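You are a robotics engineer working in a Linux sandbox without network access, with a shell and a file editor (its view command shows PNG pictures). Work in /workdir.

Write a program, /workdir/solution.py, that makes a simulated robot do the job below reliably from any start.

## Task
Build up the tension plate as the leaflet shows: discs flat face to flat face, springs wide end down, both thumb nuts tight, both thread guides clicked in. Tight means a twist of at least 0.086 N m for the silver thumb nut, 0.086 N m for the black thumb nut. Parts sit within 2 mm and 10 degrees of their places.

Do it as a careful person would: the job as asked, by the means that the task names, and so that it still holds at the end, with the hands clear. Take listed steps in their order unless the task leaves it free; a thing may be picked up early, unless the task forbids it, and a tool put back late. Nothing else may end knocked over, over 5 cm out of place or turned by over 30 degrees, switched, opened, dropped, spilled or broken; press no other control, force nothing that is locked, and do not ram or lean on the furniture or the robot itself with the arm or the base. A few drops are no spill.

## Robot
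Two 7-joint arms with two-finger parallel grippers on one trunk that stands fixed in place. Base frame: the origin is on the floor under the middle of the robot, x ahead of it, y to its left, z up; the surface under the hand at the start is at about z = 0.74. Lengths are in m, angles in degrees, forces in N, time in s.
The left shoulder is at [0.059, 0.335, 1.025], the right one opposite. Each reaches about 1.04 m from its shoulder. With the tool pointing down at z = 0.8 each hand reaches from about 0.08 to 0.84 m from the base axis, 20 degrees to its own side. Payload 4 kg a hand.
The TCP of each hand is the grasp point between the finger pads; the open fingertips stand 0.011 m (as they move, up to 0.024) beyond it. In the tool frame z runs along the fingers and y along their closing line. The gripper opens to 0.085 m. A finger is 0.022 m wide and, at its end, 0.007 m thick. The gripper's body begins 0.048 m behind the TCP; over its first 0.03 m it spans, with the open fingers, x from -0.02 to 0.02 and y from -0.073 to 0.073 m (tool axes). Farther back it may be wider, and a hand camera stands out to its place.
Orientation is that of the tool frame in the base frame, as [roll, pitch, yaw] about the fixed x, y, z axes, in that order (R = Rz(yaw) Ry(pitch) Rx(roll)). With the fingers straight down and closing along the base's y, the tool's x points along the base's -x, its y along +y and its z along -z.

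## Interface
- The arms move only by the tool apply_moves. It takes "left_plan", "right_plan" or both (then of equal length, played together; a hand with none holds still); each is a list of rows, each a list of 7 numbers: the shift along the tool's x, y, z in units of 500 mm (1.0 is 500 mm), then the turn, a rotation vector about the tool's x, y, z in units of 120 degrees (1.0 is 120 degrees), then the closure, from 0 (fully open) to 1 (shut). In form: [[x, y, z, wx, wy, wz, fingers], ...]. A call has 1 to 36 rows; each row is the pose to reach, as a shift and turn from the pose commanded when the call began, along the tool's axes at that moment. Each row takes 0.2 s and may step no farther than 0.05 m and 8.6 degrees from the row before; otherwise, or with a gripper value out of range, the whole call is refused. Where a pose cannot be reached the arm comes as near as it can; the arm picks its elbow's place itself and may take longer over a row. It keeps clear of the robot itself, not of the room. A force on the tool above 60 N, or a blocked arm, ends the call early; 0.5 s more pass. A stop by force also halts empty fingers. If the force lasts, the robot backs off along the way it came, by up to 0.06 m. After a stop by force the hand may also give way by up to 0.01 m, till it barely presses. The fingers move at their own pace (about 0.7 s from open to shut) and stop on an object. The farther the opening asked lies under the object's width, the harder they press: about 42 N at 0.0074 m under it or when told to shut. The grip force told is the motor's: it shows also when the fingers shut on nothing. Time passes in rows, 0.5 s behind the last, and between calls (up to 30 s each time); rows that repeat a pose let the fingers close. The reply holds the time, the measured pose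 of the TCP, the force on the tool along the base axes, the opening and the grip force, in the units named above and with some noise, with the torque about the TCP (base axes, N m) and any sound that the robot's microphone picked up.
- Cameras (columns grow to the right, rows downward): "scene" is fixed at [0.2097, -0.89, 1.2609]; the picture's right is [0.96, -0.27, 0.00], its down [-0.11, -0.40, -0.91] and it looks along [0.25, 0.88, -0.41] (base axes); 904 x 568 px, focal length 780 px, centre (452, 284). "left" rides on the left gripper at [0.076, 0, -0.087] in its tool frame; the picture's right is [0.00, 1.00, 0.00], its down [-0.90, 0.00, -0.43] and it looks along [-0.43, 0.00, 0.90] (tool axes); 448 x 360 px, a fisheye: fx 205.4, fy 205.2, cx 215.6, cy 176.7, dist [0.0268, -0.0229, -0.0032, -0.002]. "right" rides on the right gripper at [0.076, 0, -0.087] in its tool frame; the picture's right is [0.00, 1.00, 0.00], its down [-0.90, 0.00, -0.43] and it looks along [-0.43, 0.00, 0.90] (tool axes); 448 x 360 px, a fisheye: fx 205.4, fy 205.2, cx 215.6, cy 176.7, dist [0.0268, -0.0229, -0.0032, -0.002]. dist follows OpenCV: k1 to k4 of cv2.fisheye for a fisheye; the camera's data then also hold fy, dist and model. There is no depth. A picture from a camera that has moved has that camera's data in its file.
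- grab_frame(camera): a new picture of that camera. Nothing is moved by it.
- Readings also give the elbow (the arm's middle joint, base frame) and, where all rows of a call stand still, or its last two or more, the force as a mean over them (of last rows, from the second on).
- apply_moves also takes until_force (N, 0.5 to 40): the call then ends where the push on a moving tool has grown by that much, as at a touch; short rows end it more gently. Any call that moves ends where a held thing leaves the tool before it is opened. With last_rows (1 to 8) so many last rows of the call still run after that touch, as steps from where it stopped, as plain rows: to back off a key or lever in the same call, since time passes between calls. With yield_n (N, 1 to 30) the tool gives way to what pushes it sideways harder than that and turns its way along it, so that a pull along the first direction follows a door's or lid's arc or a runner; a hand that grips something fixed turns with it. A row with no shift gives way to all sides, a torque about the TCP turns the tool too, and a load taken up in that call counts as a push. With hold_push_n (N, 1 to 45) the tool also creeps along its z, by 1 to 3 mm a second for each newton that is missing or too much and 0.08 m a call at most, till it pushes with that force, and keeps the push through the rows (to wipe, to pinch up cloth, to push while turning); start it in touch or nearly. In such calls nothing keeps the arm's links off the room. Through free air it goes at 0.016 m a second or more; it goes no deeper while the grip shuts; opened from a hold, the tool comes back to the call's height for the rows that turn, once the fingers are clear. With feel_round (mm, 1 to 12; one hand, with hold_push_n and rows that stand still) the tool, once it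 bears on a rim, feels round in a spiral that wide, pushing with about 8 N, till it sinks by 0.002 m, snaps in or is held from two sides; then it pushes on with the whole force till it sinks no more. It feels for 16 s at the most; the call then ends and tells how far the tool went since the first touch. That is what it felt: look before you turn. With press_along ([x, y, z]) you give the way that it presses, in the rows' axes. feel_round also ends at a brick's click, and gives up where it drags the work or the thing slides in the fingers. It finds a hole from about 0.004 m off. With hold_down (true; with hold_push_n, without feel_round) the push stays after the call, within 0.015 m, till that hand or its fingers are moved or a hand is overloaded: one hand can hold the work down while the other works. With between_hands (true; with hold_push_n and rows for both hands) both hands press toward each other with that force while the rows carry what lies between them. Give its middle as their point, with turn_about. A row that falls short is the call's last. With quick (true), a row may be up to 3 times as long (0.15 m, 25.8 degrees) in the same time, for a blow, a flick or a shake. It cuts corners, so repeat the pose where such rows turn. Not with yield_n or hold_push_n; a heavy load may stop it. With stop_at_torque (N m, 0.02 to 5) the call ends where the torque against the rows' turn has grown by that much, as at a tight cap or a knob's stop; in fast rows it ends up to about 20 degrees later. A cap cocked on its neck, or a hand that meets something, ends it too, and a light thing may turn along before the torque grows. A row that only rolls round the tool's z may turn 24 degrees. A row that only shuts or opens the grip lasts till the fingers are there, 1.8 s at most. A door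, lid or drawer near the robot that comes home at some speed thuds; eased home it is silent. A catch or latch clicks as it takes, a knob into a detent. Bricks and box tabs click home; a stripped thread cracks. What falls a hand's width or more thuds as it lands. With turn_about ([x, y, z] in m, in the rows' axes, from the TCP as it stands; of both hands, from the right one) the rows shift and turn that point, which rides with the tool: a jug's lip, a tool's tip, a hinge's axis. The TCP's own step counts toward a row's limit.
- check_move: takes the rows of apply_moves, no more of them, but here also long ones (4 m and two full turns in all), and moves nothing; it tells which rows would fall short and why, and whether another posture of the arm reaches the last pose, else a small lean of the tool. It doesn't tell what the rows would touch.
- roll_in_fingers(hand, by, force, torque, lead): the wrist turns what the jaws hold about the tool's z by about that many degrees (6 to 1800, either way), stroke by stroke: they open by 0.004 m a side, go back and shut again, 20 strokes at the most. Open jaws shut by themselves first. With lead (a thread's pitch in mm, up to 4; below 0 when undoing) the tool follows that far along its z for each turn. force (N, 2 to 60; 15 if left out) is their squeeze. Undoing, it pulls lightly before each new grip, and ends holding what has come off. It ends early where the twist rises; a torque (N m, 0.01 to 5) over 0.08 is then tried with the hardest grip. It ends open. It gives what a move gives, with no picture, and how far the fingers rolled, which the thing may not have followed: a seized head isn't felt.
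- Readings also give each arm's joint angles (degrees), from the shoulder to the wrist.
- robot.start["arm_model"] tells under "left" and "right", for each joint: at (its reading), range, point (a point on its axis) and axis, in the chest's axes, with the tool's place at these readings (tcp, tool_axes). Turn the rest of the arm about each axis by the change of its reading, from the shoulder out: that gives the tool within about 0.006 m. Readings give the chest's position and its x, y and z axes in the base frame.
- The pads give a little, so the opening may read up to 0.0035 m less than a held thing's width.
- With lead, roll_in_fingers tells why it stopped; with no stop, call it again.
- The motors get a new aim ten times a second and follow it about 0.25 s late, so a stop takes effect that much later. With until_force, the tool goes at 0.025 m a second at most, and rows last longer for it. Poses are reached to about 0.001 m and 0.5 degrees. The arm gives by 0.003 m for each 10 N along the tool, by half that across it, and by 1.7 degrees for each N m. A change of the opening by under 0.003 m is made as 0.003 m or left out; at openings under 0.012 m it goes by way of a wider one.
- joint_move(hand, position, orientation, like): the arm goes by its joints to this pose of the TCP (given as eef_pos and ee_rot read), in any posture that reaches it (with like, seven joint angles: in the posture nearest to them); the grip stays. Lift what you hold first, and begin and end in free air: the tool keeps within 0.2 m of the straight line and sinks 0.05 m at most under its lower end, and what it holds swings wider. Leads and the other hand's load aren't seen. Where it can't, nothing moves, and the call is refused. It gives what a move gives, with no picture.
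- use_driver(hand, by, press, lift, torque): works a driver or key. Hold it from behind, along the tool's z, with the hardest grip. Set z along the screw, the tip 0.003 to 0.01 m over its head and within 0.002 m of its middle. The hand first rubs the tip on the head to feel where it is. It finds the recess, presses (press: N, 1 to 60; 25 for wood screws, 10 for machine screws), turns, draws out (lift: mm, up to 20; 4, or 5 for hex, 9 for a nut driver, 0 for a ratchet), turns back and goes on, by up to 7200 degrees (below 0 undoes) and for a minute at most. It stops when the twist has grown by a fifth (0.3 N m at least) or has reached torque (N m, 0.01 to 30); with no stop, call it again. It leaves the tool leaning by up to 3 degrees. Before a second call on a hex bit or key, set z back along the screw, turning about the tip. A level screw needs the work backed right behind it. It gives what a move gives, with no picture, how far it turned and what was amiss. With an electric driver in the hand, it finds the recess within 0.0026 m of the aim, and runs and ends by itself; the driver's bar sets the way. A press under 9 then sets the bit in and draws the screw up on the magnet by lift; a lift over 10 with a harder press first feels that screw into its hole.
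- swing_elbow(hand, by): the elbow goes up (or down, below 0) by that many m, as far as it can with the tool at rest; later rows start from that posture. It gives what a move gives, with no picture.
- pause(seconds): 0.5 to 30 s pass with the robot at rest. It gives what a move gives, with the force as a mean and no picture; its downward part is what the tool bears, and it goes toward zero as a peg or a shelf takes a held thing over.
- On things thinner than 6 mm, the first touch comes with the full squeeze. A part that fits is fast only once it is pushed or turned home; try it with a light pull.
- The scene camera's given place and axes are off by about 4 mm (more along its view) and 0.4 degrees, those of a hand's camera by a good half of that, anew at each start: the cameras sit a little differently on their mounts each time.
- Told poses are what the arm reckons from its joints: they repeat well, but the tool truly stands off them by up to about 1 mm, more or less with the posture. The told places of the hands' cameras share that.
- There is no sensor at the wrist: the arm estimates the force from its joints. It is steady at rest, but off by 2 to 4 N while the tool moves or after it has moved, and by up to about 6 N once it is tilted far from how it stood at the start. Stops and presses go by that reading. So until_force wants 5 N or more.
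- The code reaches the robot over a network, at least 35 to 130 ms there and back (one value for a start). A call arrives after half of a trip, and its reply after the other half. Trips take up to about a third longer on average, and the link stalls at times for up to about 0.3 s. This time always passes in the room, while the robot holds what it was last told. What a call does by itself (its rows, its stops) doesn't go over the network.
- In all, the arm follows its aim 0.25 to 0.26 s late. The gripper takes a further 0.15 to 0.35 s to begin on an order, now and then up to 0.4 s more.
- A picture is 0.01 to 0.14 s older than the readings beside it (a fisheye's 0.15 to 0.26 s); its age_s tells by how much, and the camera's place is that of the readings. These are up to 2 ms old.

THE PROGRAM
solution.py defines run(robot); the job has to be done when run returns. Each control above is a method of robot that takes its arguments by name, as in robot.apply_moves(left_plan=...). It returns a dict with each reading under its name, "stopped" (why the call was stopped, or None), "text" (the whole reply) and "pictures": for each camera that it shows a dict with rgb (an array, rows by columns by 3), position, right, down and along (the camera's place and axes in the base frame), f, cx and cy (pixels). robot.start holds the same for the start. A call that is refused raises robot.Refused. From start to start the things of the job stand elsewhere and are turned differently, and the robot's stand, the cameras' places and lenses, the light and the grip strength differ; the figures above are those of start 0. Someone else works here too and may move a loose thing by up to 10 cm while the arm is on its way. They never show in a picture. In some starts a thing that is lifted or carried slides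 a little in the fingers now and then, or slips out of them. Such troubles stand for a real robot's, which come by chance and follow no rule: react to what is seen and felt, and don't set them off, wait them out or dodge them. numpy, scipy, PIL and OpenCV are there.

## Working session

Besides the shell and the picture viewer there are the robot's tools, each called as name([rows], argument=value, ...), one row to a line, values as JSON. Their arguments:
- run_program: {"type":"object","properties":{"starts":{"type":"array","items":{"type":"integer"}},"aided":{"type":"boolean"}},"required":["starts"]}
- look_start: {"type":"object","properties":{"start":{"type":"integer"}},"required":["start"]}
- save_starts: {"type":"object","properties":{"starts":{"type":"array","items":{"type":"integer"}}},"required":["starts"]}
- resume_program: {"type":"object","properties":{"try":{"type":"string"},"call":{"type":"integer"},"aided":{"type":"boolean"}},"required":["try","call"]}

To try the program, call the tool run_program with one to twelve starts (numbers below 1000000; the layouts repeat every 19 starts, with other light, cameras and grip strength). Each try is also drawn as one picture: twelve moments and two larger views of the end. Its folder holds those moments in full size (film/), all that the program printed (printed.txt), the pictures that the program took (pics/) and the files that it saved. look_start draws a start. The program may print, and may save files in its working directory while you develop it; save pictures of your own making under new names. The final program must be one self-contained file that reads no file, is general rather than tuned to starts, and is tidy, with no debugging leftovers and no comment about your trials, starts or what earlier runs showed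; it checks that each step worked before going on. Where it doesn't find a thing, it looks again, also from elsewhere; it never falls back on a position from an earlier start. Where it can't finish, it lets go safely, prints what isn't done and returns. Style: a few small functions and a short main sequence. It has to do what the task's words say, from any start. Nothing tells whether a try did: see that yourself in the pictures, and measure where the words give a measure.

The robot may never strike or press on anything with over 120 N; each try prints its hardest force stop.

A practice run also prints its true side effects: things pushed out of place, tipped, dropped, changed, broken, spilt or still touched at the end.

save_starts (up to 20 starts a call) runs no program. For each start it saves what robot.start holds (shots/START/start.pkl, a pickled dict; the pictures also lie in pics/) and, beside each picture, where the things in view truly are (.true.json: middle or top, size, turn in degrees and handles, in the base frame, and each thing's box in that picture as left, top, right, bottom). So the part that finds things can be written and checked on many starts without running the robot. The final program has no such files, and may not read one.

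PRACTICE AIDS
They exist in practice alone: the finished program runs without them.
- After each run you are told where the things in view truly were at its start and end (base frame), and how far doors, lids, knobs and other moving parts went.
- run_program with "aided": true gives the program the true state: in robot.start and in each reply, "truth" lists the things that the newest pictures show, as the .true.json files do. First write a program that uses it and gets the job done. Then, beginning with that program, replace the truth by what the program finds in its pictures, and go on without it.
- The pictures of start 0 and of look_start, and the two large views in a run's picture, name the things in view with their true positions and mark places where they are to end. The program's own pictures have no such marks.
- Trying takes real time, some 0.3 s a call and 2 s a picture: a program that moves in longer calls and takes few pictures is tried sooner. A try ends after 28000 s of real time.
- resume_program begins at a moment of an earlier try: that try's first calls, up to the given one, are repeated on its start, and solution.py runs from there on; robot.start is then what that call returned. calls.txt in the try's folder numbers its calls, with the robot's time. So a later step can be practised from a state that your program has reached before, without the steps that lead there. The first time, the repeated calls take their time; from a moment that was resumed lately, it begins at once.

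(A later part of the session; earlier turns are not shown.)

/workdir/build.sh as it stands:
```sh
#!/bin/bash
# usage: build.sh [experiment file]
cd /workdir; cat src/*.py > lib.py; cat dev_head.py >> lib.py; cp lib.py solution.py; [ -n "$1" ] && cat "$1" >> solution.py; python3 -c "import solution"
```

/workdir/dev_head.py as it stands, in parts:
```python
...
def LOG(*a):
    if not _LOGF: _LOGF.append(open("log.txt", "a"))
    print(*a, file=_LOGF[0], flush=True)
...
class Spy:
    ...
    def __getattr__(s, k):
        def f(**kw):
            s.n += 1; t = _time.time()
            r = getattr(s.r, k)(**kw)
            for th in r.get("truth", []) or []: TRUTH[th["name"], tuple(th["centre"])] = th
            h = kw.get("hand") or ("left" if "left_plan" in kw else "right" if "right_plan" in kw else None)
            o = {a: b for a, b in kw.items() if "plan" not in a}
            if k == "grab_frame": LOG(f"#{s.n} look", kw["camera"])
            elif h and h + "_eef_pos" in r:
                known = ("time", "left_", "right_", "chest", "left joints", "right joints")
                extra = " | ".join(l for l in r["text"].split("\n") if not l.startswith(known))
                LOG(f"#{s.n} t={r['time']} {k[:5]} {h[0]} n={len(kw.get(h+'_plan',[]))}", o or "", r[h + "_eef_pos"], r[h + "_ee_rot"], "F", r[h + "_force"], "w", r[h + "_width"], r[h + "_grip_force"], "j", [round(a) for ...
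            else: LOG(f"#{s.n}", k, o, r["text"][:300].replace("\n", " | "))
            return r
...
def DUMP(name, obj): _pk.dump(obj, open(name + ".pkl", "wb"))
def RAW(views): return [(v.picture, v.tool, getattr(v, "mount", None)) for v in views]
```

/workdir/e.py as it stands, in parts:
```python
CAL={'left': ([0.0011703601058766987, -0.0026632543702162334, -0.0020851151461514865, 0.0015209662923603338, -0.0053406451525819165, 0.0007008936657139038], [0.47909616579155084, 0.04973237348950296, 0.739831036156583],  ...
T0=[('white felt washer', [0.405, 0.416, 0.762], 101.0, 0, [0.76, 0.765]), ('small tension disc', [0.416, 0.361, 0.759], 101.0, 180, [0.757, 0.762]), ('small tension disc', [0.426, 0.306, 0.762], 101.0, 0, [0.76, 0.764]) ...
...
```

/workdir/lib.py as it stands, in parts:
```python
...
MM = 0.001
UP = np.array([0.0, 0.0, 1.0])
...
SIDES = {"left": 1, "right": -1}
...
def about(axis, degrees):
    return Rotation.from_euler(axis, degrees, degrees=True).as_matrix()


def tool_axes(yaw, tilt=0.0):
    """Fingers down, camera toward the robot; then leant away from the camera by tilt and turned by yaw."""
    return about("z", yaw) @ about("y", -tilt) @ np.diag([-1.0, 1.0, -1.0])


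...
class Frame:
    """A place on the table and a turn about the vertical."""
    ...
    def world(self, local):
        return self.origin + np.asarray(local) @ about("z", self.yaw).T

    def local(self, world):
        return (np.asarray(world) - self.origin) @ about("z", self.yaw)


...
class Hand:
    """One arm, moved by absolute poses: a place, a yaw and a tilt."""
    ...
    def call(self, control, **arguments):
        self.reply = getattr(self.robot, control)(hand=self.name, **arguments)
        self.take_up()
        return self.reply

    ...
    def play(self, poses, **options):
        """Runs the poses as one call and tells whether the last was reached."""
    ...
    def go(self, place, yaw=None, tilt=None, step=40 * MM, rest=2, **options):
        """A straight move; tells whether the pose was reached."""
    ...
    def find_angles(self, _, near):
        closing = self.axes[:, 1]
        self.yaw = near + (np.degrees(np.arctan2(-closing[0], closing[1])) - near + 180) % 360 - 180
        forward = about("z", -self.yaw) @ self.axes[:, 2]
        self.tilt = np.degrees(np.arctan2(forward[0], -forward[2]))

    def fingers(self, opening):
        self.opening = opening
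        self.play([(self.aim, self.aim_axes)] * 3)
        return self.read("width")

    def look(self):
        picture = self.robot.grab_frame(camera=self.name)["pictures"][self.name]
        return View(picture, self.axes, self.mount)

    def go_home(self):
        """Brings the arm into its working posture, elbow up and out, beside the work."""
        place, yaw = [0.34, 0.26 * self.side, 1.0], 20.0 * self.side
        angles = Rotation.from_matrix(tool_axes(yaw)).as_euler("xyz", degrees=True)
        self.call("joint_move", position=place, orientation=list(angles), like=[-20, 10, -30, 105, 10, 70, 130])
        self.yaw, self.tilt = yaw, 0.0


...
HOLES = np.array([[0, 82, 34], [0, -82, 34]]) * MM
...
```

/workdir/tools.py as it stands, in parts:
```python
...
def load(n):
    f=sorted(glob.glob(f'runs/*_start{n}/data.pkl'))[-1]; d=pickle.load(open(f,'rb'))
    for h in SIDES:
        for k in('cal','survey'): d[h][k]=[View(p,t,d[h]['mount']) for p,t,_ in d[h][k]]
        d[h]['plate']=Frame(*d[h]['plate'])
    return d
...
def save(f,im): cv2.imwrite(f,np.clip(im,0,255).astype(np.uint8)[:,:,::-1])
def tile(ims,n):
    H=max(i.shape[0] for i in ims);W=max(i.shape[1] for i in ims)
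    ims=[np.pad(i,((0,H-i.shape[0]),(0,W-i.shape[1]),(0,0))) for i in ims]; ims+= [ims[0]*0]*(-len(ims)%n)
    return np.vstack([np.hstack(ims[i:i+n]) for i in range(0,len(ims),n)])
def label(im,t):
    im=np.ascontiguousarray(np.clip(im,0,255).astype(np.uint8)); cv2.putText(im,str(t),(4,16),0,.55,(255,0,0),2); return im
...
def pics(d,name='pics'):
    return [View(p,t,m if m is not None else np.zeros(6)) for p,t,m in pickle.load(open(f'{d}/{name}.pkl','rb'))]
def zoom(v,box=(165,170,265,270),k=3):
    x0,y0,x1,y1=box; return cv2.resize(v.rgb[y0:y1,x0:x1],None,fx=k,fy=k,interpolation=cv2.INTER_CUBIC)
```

View /workdir/v/a.png

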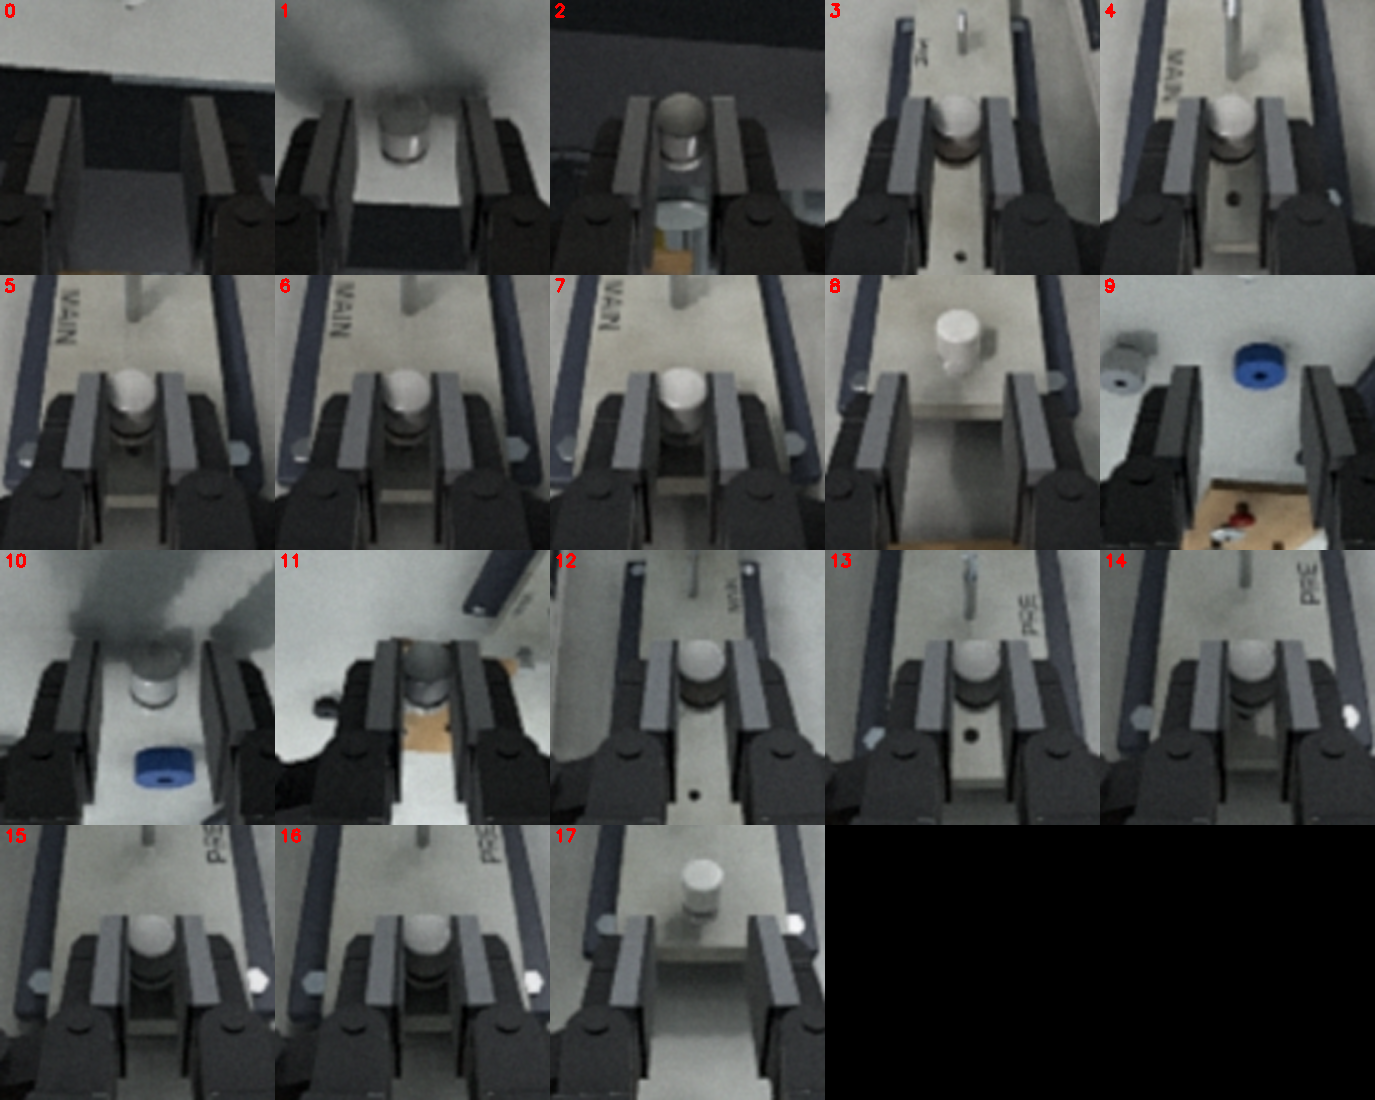

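```bash
cd /workdir && sed -i 's/o = {a: b for a, b in kw.items() if "plan" not in a}/o = {a: b for a, b in kw.items() if "plan" not in a and a not in ("hand", "position", "orientation", "like", "press_along")}/' dev_head.py && cat > exp3.py <<'E'
def tip(w): return (11+np.sqrt(57.15**2-(w/MM/2-5.7)**2)-43.7)*MM
def run(robot):
    robot=Spy(robot); hs={}; pics=[]
    for n in SIDES:
        h=hs[n]=Hand(robot,n); h.mount=np.array(CAL[n][0]); h.plate=Frame(np.array(CAL[n][1]),CAL[n][2]); h.plate.origin[2]=.7399
        h.go_home(); h.true=Frame(np.array([.48,.05,.74]),0)
    R,L=hs['right'],hs['left']
    def T(name,k=0): return [t for t in T0 if t[0]==name][k]
    def guide(h,k):
        t=T('thread guide',k); loc=h.true.local(np.r_[t[1][:2],.7465]); P=h.plate.world(loc)
        yaw=(t[2]-180)%360-(360 if h.side<0 else 0); a=about('z',t[2])@[1,0,0]; F=P-a*5*MM
        A=tool_axes(yaw,25); corner=F+a*21*MM-UP*5.5*MM
        G=corner-A[:,0]*11*MM-A[:,2]*(tip(13*MM)-1.5*MM)
        h.opening=26*MM; h.go(h.aim*[0,0,1]+G*[1,1,0],yaw,0); h.go(G+UP*.06,yaw,25); h.go(G,step=15*MM)
        h.fingers(0); held=(F-h.place)@h.axes; LOG('held',held/MM); h.go(G+UP*.16)
        H=h.plate.world(HOLES[0 if h.side>0 else 1]); B=tool_axes(90*h.side,-65); Q=H-B@held
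        h.go(h.aim,90*h.side,0); h.go(Q+UP*.1,90*h.side,-65); h.go(Q+UP*.011)
        ok=h.go(Q+UP*MM,step=3*MM,until_force=8); LOG('guide',ok,(h.place-Q)/MM)
        if (h.place-Q)[2]>4*MM:
            ok=h.play([(h.aim,h.aim_axes)]*3,hold_push_n=8,feel_round=3,press_along=list(-UP@h.aim_axes)); LOG('guide',ok,(h.place-Q)/MM)
        h.fingers(24*MM); h.go(h.aim-B[:,2]*.03); h.go(h.aim+UP*.08); h.opening=0; h.go(H+UP*.1,h.yaw,0)
        top=H+UP*(18*MM+tip(0)); h.go(top+UP*.008)
        for f in (10,20,30):
            h.go(top-UP*.012,step=2*MM,until_force=f,rest=0); LOG('press',f,(h.place-top)/MM)
            h.go(top+UP*.005)
        h.go(top+UP*.1); pics.append(h.look()); h.go_home()
    def ring(h,name,k,D,post,top,floor,grip_up,nut=0):
        t=T(name,k); loc=h.true.local(np.r_[t[1][:2],t[4][0]]); P=h.plate.world(loc); H=t[4][1]-t[4][0]
        yaw=90*h.side; off=tip(D)+grip_up
        h.opening=D+14*MM; h.go(P*[1,1,0]+UP*.88,yaw,0)
        h.go(P+UP*off,step=25*MM); LOG(name,'closing'); h.fingers(0); h.go(P*[1,1,0]+UP*.88)
        Q=h.plate.world(np.array([0,post,top])*MM)
        h.go(Q+UP*(off+.02),yaw); h.go(Q+UP*(off+.003)); pics.append(h.look())
        ok=h.go(h.plate.world(np.array([0,post,floor-1])*MM)+UP*off,step=5*MM,until_force=9)
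        LOG(name,'bottom at',h.plate.local(h.place-UP*off)/MM,ok)
        if nut:
            for i in range(5):
                r=h.call('roll_in_fingers',by=1800,lead=nut,torque=.12); LOG('nut',r['text'],h.plate.local(h.place-UP*off)/MM,{k:v for k,v in r.items() if not k.startswith(('left','right','chest','truth','text'))}); pics.append(h.look())
                if r['stopped']: break
            h.find_angles(0,h.yaw)
        h.fingers(D+8*MM); h.go(Q*[1,1,0]+UP*.88); pics.append(h.look())
    ring(R,'blue spacer barrel',0,24*MM,-33,82,34,2*MM); R.go_home()
    guide(R,1); guide(L,0)
    ring(R,'red felt washer',0,20*MM,-33,82,44,0.5*MM)
    ring(R,'large tension disc',0,30*MM,-33,82,46,-3*MM)
    ring(R,'large tension disc',1,30*MM,-33,82,50,0*MM)
    ring(R,'large spring seat',0,20*MM,-33,82,52,1*MM)
    ring(R,'large beehive spring',0,19*MM,-33,82,57,1*MM)
    ring(R,'black thumb nut',0,28*MM,-33,82,76,4*MM,1.0); R.go_home()
    ring(L,'white felt washer',0,15*MM,33,68,35,0.5*MM)
    ring(L,'small tension disc',0,22.5*MM,33,68,39,-3*MM)
    ring(L,'small tension disc',1,22.5*MM,33,68,41,0*MM)
    ring(L,'small spring seat',0,15*MM,33,68,43,1*MM)
    ring(L,'small beehive spring',0,15*MM,33,68,47,1*MM)
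    ring(L,'silver thumb nut',0,21*MM,33,68,62,4*MM,.8); L.go_home()
    DUMP('pics',RAW(pics))
E
cat cal_1.py exp3.py > e.py && ./build.sh e.py
```

```text
(no output)
```

run_program(starts=[1], aided=true)

```text
start 1: the program ran to its end; ended at 713 s after 208 calls; force stops 0; side effects: none; picture: runs/010_start1/film.png
truly, at the start (base frame, m): white felt washer middle [0.405, 0.416, 0.762], turned 101.0 degrees; small tension disc middle [0.416, 0.361, 0.759], turned 101.0 degrees; small tension disc middle [0.426, 0.306, 0.762], turned 101.0 degrees; small spring seat middle [0.436, 0.251, 0.762], turned 101.0 degrees; small beehive spring middle [0.33, 0.265, 0.747], turned -5.0 degrees; blue spacer barrel middle [0.384, 0.065, 0.745], turned 41.0 degrees; red felt washer middle [0.42, -0.11, 0.762], turned 92.0 degrees; large tension disc middle [0.422, -0.166, 0.759], turned 92.0 degrees; large tension disc middle [0.424, -0.222, 0.762], turned 92.0 degrees; large spring seat middle [0.426, -0.278, 0.762], turned 92.0 degrees; large beehive spring middle [0.599, -0.317, 0.749], turned -44.0 degrees; silver thumb nut middle [0.323, 0.054, 0.748], turned 60.0 degrees; thread guide middle [0.361, 0.132, 0.747], turned 104.0 degrees; black thumb nut middle [0.355, -0.211, 0.748], turned 108.0 degrees; thread guide middle [0.319, -0.069, 0.747], turned 7.0 degrees; leaflet middle [0.62, 0.048, 0.887], turned -86.0 degrees
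truly, at the end (base frame, m): small tension disc middle [0.48, 0.083, 0.778], turned 98.0 degrees; small tension disc middle [0.479, 0.083, 0.783], turned 99.0 degrees; small spring seat middle [0.48, 0.082, 0.785], turned 106.0 degrees; small beehive spring middle [0.479, 0.083, 0.794], turned -5.0 degrees; blue spacer barrel middle [0.48, 0.018, 0.779], turned 40.0 degrees; large tension disc middle [0.48, 0.017, 0.788], turned 90.0 degrees; large tension disc middle [0.48, 0.017, 0.793], turned 90.0 degrees; large spring seat middle [0.48, 0.017, 0.795], turned 93.0 degrees; large beehive spring middle [0.48, 0.017, 0.806], turned -44.0 degrees; silver thumb nut middle [0.48, 0.083, 0.809], turned 44.0 degrees; thread guide middle [0.307, 0.149, 0.747], turned -154.0 degrees; black thumb nut middle [0.48, 0.017, 0.823], turned -162.0 degrees; thread guide middle [0.48, -0.032, 0.779], turned -90.0 degrees; peg board middle [0.452, -0.193, 0.752], turned -88.0 degrees; peg board middle [0.449, 0.339, 0.752], turned -79.0 degrees; leaflet middle [0.62, 0.048, 0.887], turned -86.0 degrees
```

```bash
cd /workdir && d=$(ls -d runs/*_start1 | tail -1); grep -E "^(guide|press|nut)|bottom|heard|roll|left the" $d/log.txt | cut -c1-500; python3 -c "
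from tools import *
V=pics('$d')
save('v/a.png',tile([label(zoom(v,(165,150,265,270),2),i) for i,v in enumerate(V)],7))
"
```

```text
blue spacer barrel bottom at [  0.4678 -33.2517  68.8983] False
guide True [0.01   0.2488 1.1591]
press 10 [ 0.6083 -0.0512  1.335 ]
#31 t=63.5 apply r n=9 {'until_force': 20} [0.4791, -0.0326, 0.8161] [-179.9, 0.1, 89.8] F [-0.1, -1.4, -1.2] w 0.0 20.4 j [13, 49, -38, 89, 35, 54, 27] heard: snap | stopped in row 9 (right hand): the force on the tool changed by as much as was asked; the commanded pose now lies on the row's line, as far along as the tool got
press 20 [-0.5917 -0.3512  0.035 ]
press 30 [0.7083 0.4488 0.035 ]
guide True [-0.159  -0.0944  1.7649]
press 10 [ -0.0486  -0.0324 -12.165 ]
press 20 [  0.1514   0.2676 -11.965 ]
press 30 [ -0.1486   0.1676 -12.365 ]
red felt washer bottom at [  0.3683 -32.8516  44.912 ] True
large tension disc bottom at [  0.768  -33.1521  46.0118] True
large tension disc bottom at [  0.8678 -33.2522  50.1118] True
large spring seat bottom at [  0.4686 -32.6517  53.612 ] True
large beehive spring bottom at [  0.5682 -32.9518  56.2765] True
black thumb nut bottom at [  0.7683 -32.8521  80.6559] False
#126 t=295.6 roll_ r n=0 {'by': 1800, 'lead': 1.0, 'torque': 0.12} [0.4811, 0.0173, 0.8461] [-179.9, 0.6, -160.0] F [-0.4, 0.4, -2.1] w 0.0387 0.1 j [63, 48, 43, 83, -35, 62, -173] fingers rolled: 970.0 | strokes: 6
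nut time: 295.6
fingers rolled: 970.0
strokes: 6 [  1.4688 -32.4529  78.3559] {'stopped': None, 'time': 295.6, 'fingers rolled': 970.0, 'strokes': 6, 'pictures': {}}
#128 t=368.2 roll_ r n=0 {'by': 1800, 'lead': 1.0, 'torque': 0.12} [0.4798, 0.0171, 0.8434] [-179.6, -0.4, -160.1] F [-0.3, -1.2, -1.0] w 0.0387 0.1 j [62, 48, 42, 82, -34, 63, -174] fingers rolled: 900.0 | strokes: 6
nut time: 368.2
fingers rolled: 900.0
strokes: 6 [  0.1686 -32.6514  75.6559] {'stopped': None, 'time': 368.2, 'fingers rolled': 900.0, 'strokes': 6, 'pictures': {}}
#130 t=404.3 roll_ r n=0 {'by': 1800, 'lead': 1.0, 'torque': 0.12} [0.48, 0.0173, 0.843] [179.3, -0.1, -4.0] F [0.9, 0.3, -0.9] w 0.0387 0.2 j [41, 43, 3, 81, -1, 56, -43] fingers rolled: 184.0 | strokes: 4 | stopped: the twist at the wrist rose to the torque asked for
nut time: 404.3
fingers rolled: 184.0
stopped: the twist at the wrist rose to the torque asked for [  0.3688 -32.4516  75.2559] {'stopped': 'the twist at the wrist rose to the torque asked for', 'time': 404.3, 'fingers rolled': 184.0, 'strokes': 4, 'pictures': {}}
white felt washer bottom at [ 0.5827 33.068  33.7784] True
small tension disc bottom at [ 0.3827 33.0679 52.8201] False
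small tension disc bottom at [-0.1173 32.9676 40.6201] True
small spring seat bottom at [ 0.4825 33.3679 43.4784] True
small beehive spring bottom at [ 0.4827 33.0679 46.9784] True
silver thumb nut bottom at [ 0.7827 32.9681 66.0519] False
#199 t=580.1 roll_ l n=0 {'by': 1800, 'lead': 0.8, 'torque': 0.12} [0.4801, 0.083, 0.8323] [179.9, -0.4, 119.4] F [0.3, 0.2, -1.3] w 0.0307 0.0 j [-2, 53, -58, 94, 50, 63, 170] fingers rolled: 871.0 | strokes: 7
nut time: 580.1
fingers rolled: 871.0
strokes: 7 [ 0.9825 33.2683 64.1519] {'stopped': None, 'time': 580.1, 'fingers rolled': 871.0, 'strokes': 7, 'pictures': {}}
#201 t=651.3 roll_ l n=0 {'by': 1800, 'lead': 0.8, 'torque': 0.12} [0.48, 0.0833, 0.8308] [179.3, -0.1, 118.9] F [-0.7, 0.8, -0.6] w 0.0299 0.1 j [-2, 53, -58, 94, 50, 62, 169] fingers rolled: 900.0 | strokes: 6
nut time: 651.3
fingers rolled: 900.0
strokes: 6 [ 0.8824 33.5682 62.6519] {'stopped': None, 'time': 651.3, 'fingers rolled': 900.0, 'strokes': 6, 'pictures': {}}
#203 t=703.1 roll_ l n=0 {'by': 1800, 'lead': 0.8, 'torque': 0.12} [0.4801, 0.0821, 0.8311] [-179.3, 0.9, -68.0] F [0.1, 0.0, -1.3] w 0.0299 0.0 j [22, 39, -15, 95, 14, 48, 25] fingers rolled: 410.0 | strokes: 5 | stopped: the twist at the wrist rose to the torque asked for
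nut time: 703.1
fingers rolled: 410.0
stopped: the twist at the wrist rose to the torque asked for [ 0.9831 32.3683 62.9519] {'stopped': 'the twist at the wrist rose to the torque asked for', 'time': 703.1, 'fingers rolled': 410.0, 'strokes': 5, 'pictures': {}}
```

View /workdir/v/a.png

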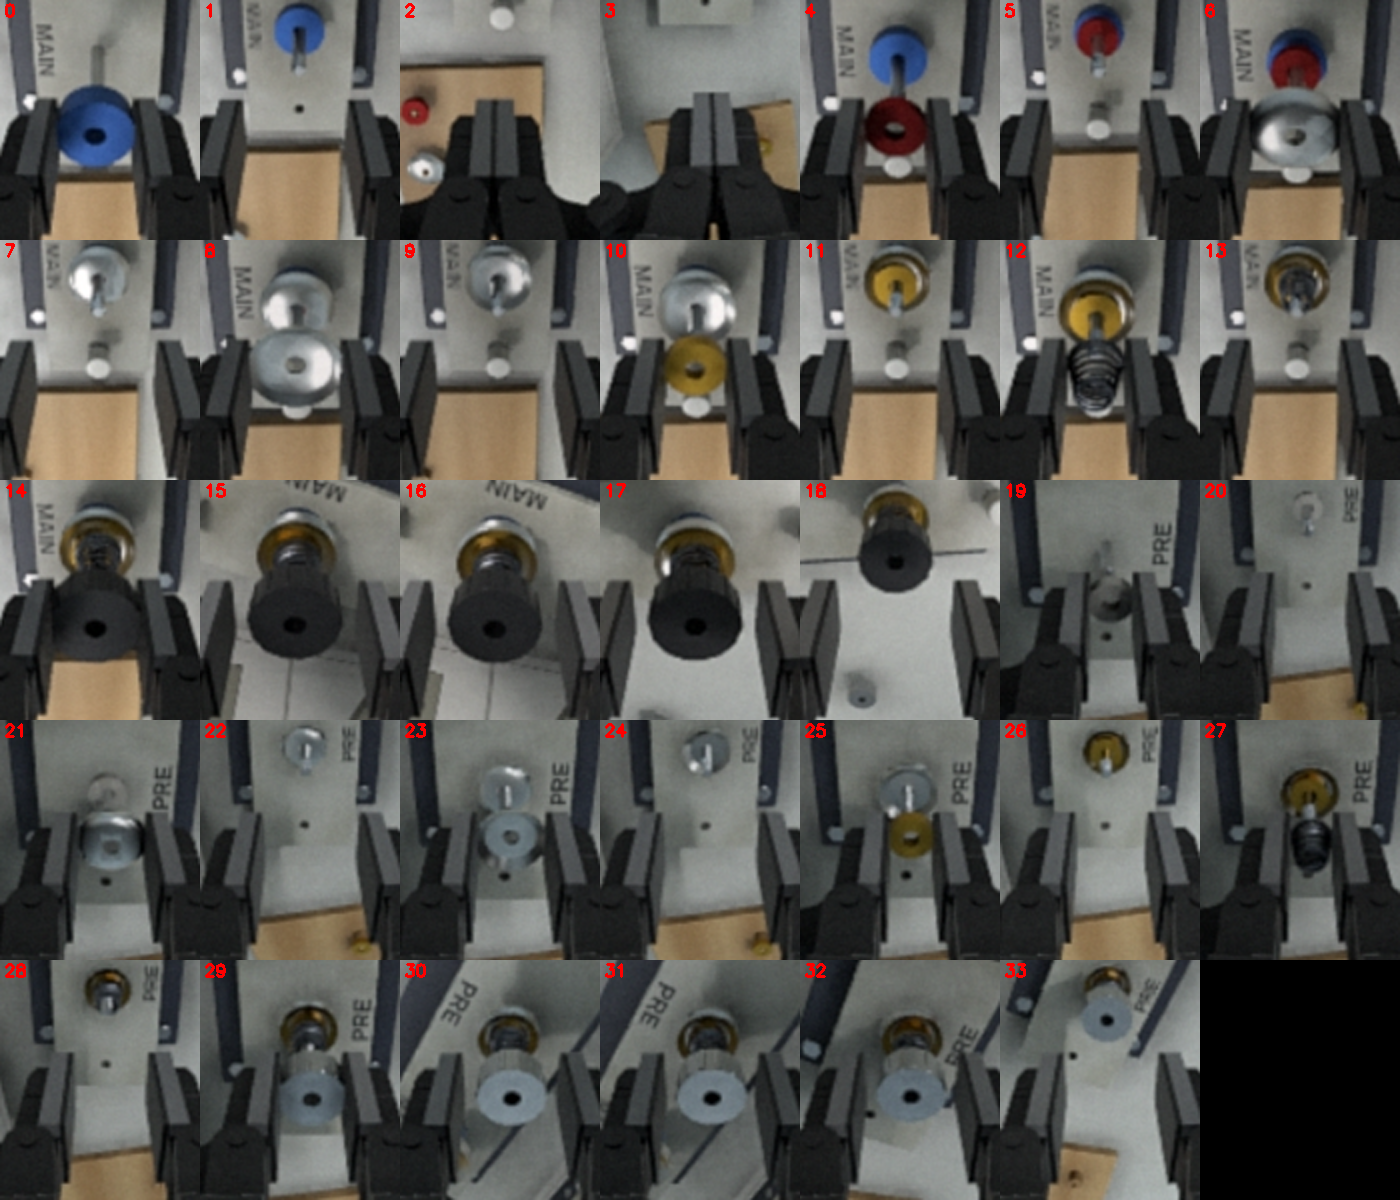

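```bash
cd /workdir && d=$(ls -d runs/*_start1 | tail -1); grep -E "^#(3[5-9]|4[0-9]) " $d/log.txt | cut -c1-200; ls $d/film; cat $d/printed.txt | tail -5
```

```text
#35 t=69.9 apply r n=5  [0.4788, -0.0324, 0.9088] [-179.4, -0.1, 89.9] F [0.6, -0.6, -0.3] w 0.0 21.0 j [12, 42, -42, 83, 28, 67, 32] 
#36 look right
#37 t=76.5 joint r n=0  [0.3404, -0.2603, 0.9999] [-179.8, 0.1, 159.9] F [0.3, 0.3, -0.5] w 0.0 20.8 j [-26, 2, -41, 114, 2, 64, 144] 
#38 t=81.1 apply l n=20  [0.3492, 0.1934, 1.0001] [179.9, 0.1, -4.4] F [-0.8, 0.4, -0.9] w 0.026 0.0 j [-4, 7, -32, 110, 4, 65, -25] 
#39 t=84.9 apply l n=16  [0.3561, 0.1463, 0.9997] [179.8, -0.1, 103.8] F [0.8, -0.3, -1.3] w 0.026 0.0 j [14, 10, -20, 106, 4, 65, -140] 
#40 t=87.0 apply l n=7  [0.3562, 0.1474, 0.8265] [-179.9, 24.9, 104.1] F [0.5, 1.5, -1.3] w 0.026 0.0 j [-18, 31, -39, 137, -24, 6, -96] 
#41 t=89.0 apply l n=7  [0.3559, 0.1467, 0.7664] [-179.8, 24.9, 104.0] F [-0.5, 1.3, -0.8] w 0.026 0.0 j [-16, 45, -38, 139, -22, -8, -93] 
#42 t=90.5 apply l n=3  [0.3558, 0.1467, 0.7664] [-179.8, 24.9, 104.0] F [0.2, 0.6, -1.7] w 0.0 20.8 j [-16, 45, -38, 139, -22, -8, -93] 
#43 t=92.3 apply l n=6  [0.3555, 0.147, 0.9263] [180.0, 25.1, 103.8] F [-0.4, 0.8, -0.7] w 0.0 20.8 j [-27, 13, -45, 129, -25, 32, -100] 
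#44 t=96.9 apply l n=20  [0.3555, 0.1472, 0.9261] [179.9, 4.8, -51.3] F [-0.7, -0.2, -0.9] w 0.0 20.6 j [-14, 34, -69, 109, 34, 67, -18] 
#45 t=98.9 apply l n=7  [0.3566, 0.1475, 0.9262] [-179.8, -0.1, -90.0] F [-0.9, -0.6, -1.2] w 0.0 20.9 j [-21, 39, -82, 113, 43, 67, 12] 
#46 t=101.7 apply l n=11  [0.4801, 0.1518, 0.8944] [-179.5, -65.0, -90.5] F [-1.8, 2.0, -0.8] w 0.0 20.9 j [-55, 96, -94, 108, 46, 48, 55] 
#47 t=103.3 apply l n=5  [0.4799, 0.1511, 0.8059] [-179.5, -64.9, -90.5] F [-0.6, 0.5, -0.8] w 0.0 20.6 j [-56, 105, -87, 106, 52, 46, 61] 
#48 t=105.1 apply l n=6 {'until_force': 8} [0.4797, 0.1516, 0.7962] [-179.5, -64.9, -90.5] F [-1.2, 1.1, -1.2] w 0.0 20.8 j [-56, 106, -86, 106, 53, 46, 62] 
#49 t=106.9 apply l n=3  [0.4797, 0.1516, 0.7962] [-179.5, -64.9, -90.5] F [-1.2, 1.1, -1.2] w 0.0239 0.1 j [-56, 106, -86, 106, 53, 46, 62] 
00_0s.png
01_28s.png
02_46s.png
03_70s.png
04_97s.png
05_116s.png
06_150s.png
07_178s.png
08_222s.png
09_428s.png
10_502s.png
11_713s.png
```

View /workdir/runs/010_start1/film.png

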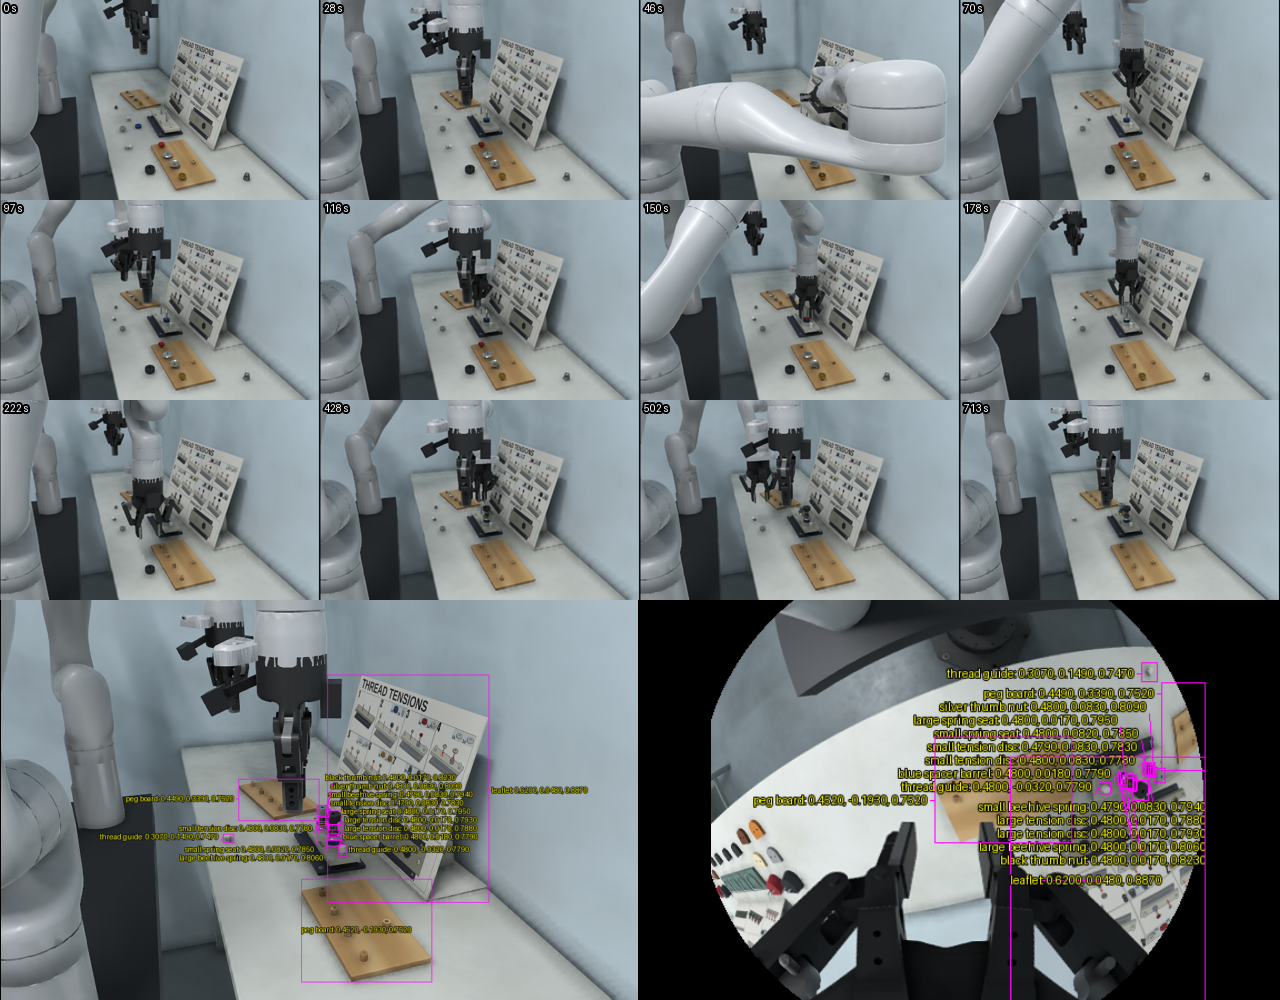

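```bash
cd /workdir && python3 -c "
from tools import *
d='runs/010_start1/film/'
ims=[cv2.imread(d+f)[:,:,::-1] for f in ('01_28s.png','05_116s.png','06_150s.png','08_222s.png')]
print(ims[0].shape)
save('v/a.png',tile([cv2.resize(i[0:380,300:600],None,fx=1.6,fy=1.6,interpolation=cv2.INTER_CUBIC) for i in ims],4))
import pickle
s=pickle.load(open('runs/003_start6/shots.pkl','rb')); print(type(s),len(s), s[0].keys() if isinstance(s[0],dict) else [type(x) for x in s[0]])
"; cat geo3.py | head -30
```

```text
(400, 640, 3)
from tools import *
# leaflet print and board layout in their own frames
ims=[]
for n in (0,3,18):
    d=load(n); t=[t for t in d['truth'] if t['name']=='leaflet'][0]; F=Frame(np.r_[t['centre'][:2],.74],t['yaw']+90)
    s=np.arange(.30,-.01,-.0005); y=np.arange(.22,-.22,-.0005); lean=np.radians(20)
    P=F.world(np.stack(np.broadcast_arrays((-.0605+s*np.sin(lean))[:,None],y[None],(s*np.cos(lean))[:,None]),-1))
    v=d['right']['cal'][3] if n!=3 else d['left']['cal'][5]
    ims.append(v.sample(v.rgb,P)[300:])
d=load(3); V=d['right']['survey']
for c,z in (([.475,-.3],.751),([.475,-.3],.761)): ims.append(ortho(V[2] if z>.755 else V[7],c,.13,.08,z,.0005)[0])
save('v/a.png',tile(ims,2))Traceback (most recent call last):
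  File "<string>", line 8, in <module>
    s=pickle.load(open('runs/003_start6/shots.pkl','rb')); print(type(s),len(s), s[0].keys() if isinstance(s[0],dict) else [type(x) for x in s[0]])
                                                                                                           ~^^^
KeyError: 0
```

View /workdir/v/a.png

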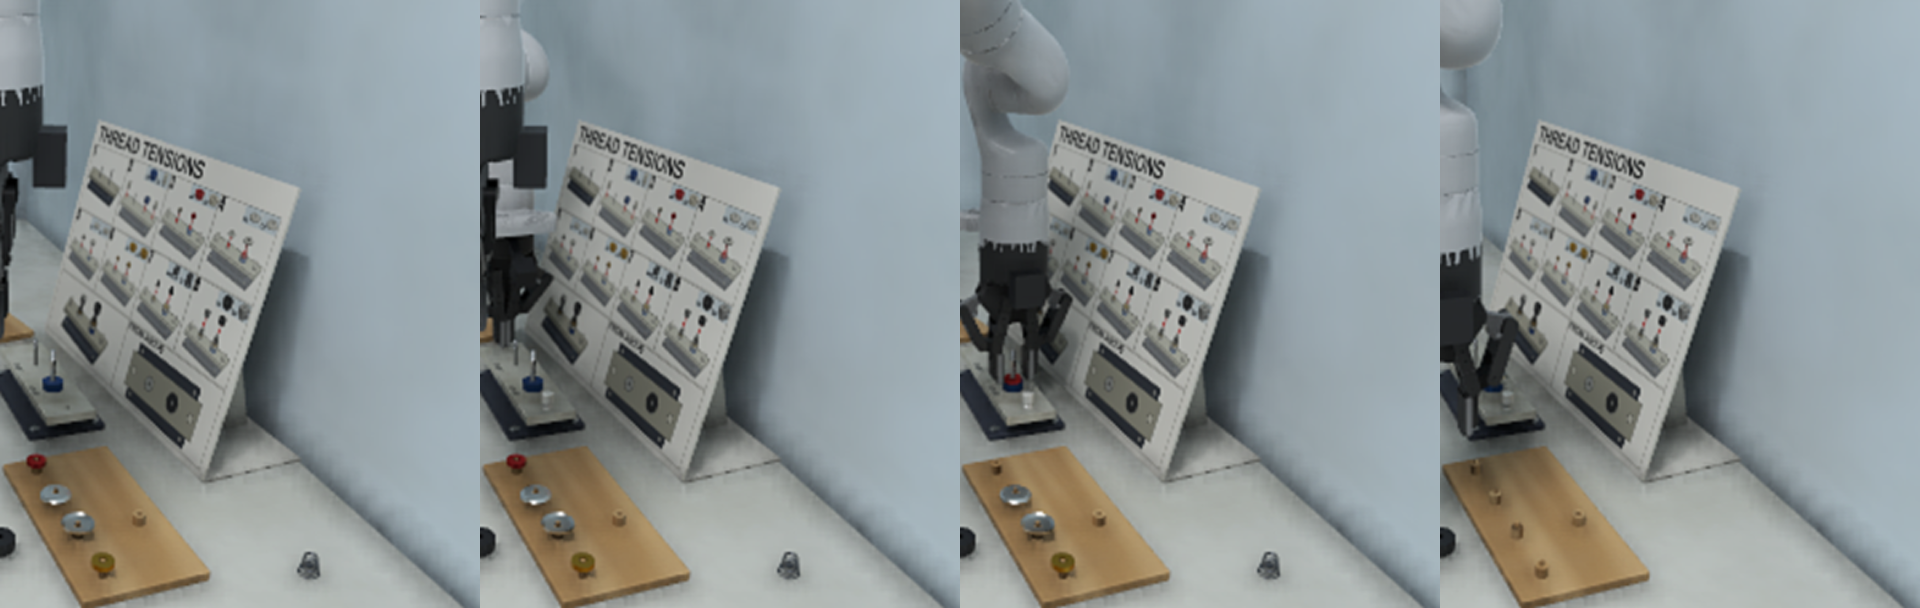

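```bash
cd /workdir && python3 -c "
from tools import *
d='runs/010_start1/film/'
ims=[cv2.imread(d+f)[:,:,::-1] for f in ('01_28s.png','04_97s.png','06_150s.png','08_222s.png')]
save('v/a.png',tile([cv2.resize(i[0:300,190:380],None,fx=2.2,fy=2.2,interpolation=cv2.INTER_CUBIC)**1.0*1.5 for i in ims],4))
import pickle
s=pickle.load(open('runs/003_start6/shots.pkl','rb')); print(s.keys())
"; grep -E "t=(2[5-9]|9[5-9])\." runs/010_start1/log.txt | cut -c1-100
```

```text
dict_keys(['plate0', 'plate1', 'plate2', 'plate3', 'plate4', 'plate5', 'plate6', 'plate7', 'plate8', 'side0', 'side1', 'side2', 'side3', 'spring', 'x', 'nut', 'guide', 'guide2', 'discs', 'felt', 'bnut', 'leaf4', 'leaf5', 'g0', 'g0.25', 'g0.5', 'g0.7', 'g0.8', 'g0.9', 'g1.0'])
#14 t=27.5 joint r n=0  [0.3401, -0.2598, 1.0004] [-180.0, 0.0, 160.0] F [0.5, -0.3, -1.7] w 0.032 0
#44 t=96.9 apply l n=20  [0.3555, 0.1472, 0.9261] [179.9, 4.8, -51.3] F [-0.7, -0.2, -0.9] w 0.0 20.
#45 t=98.9 apply l n=7  [0.3566, 0.1475, 0.9262] [-179.8, -0.1, -90.0] F [-0.9, -0.6, -1.2] w 0.0 20
```

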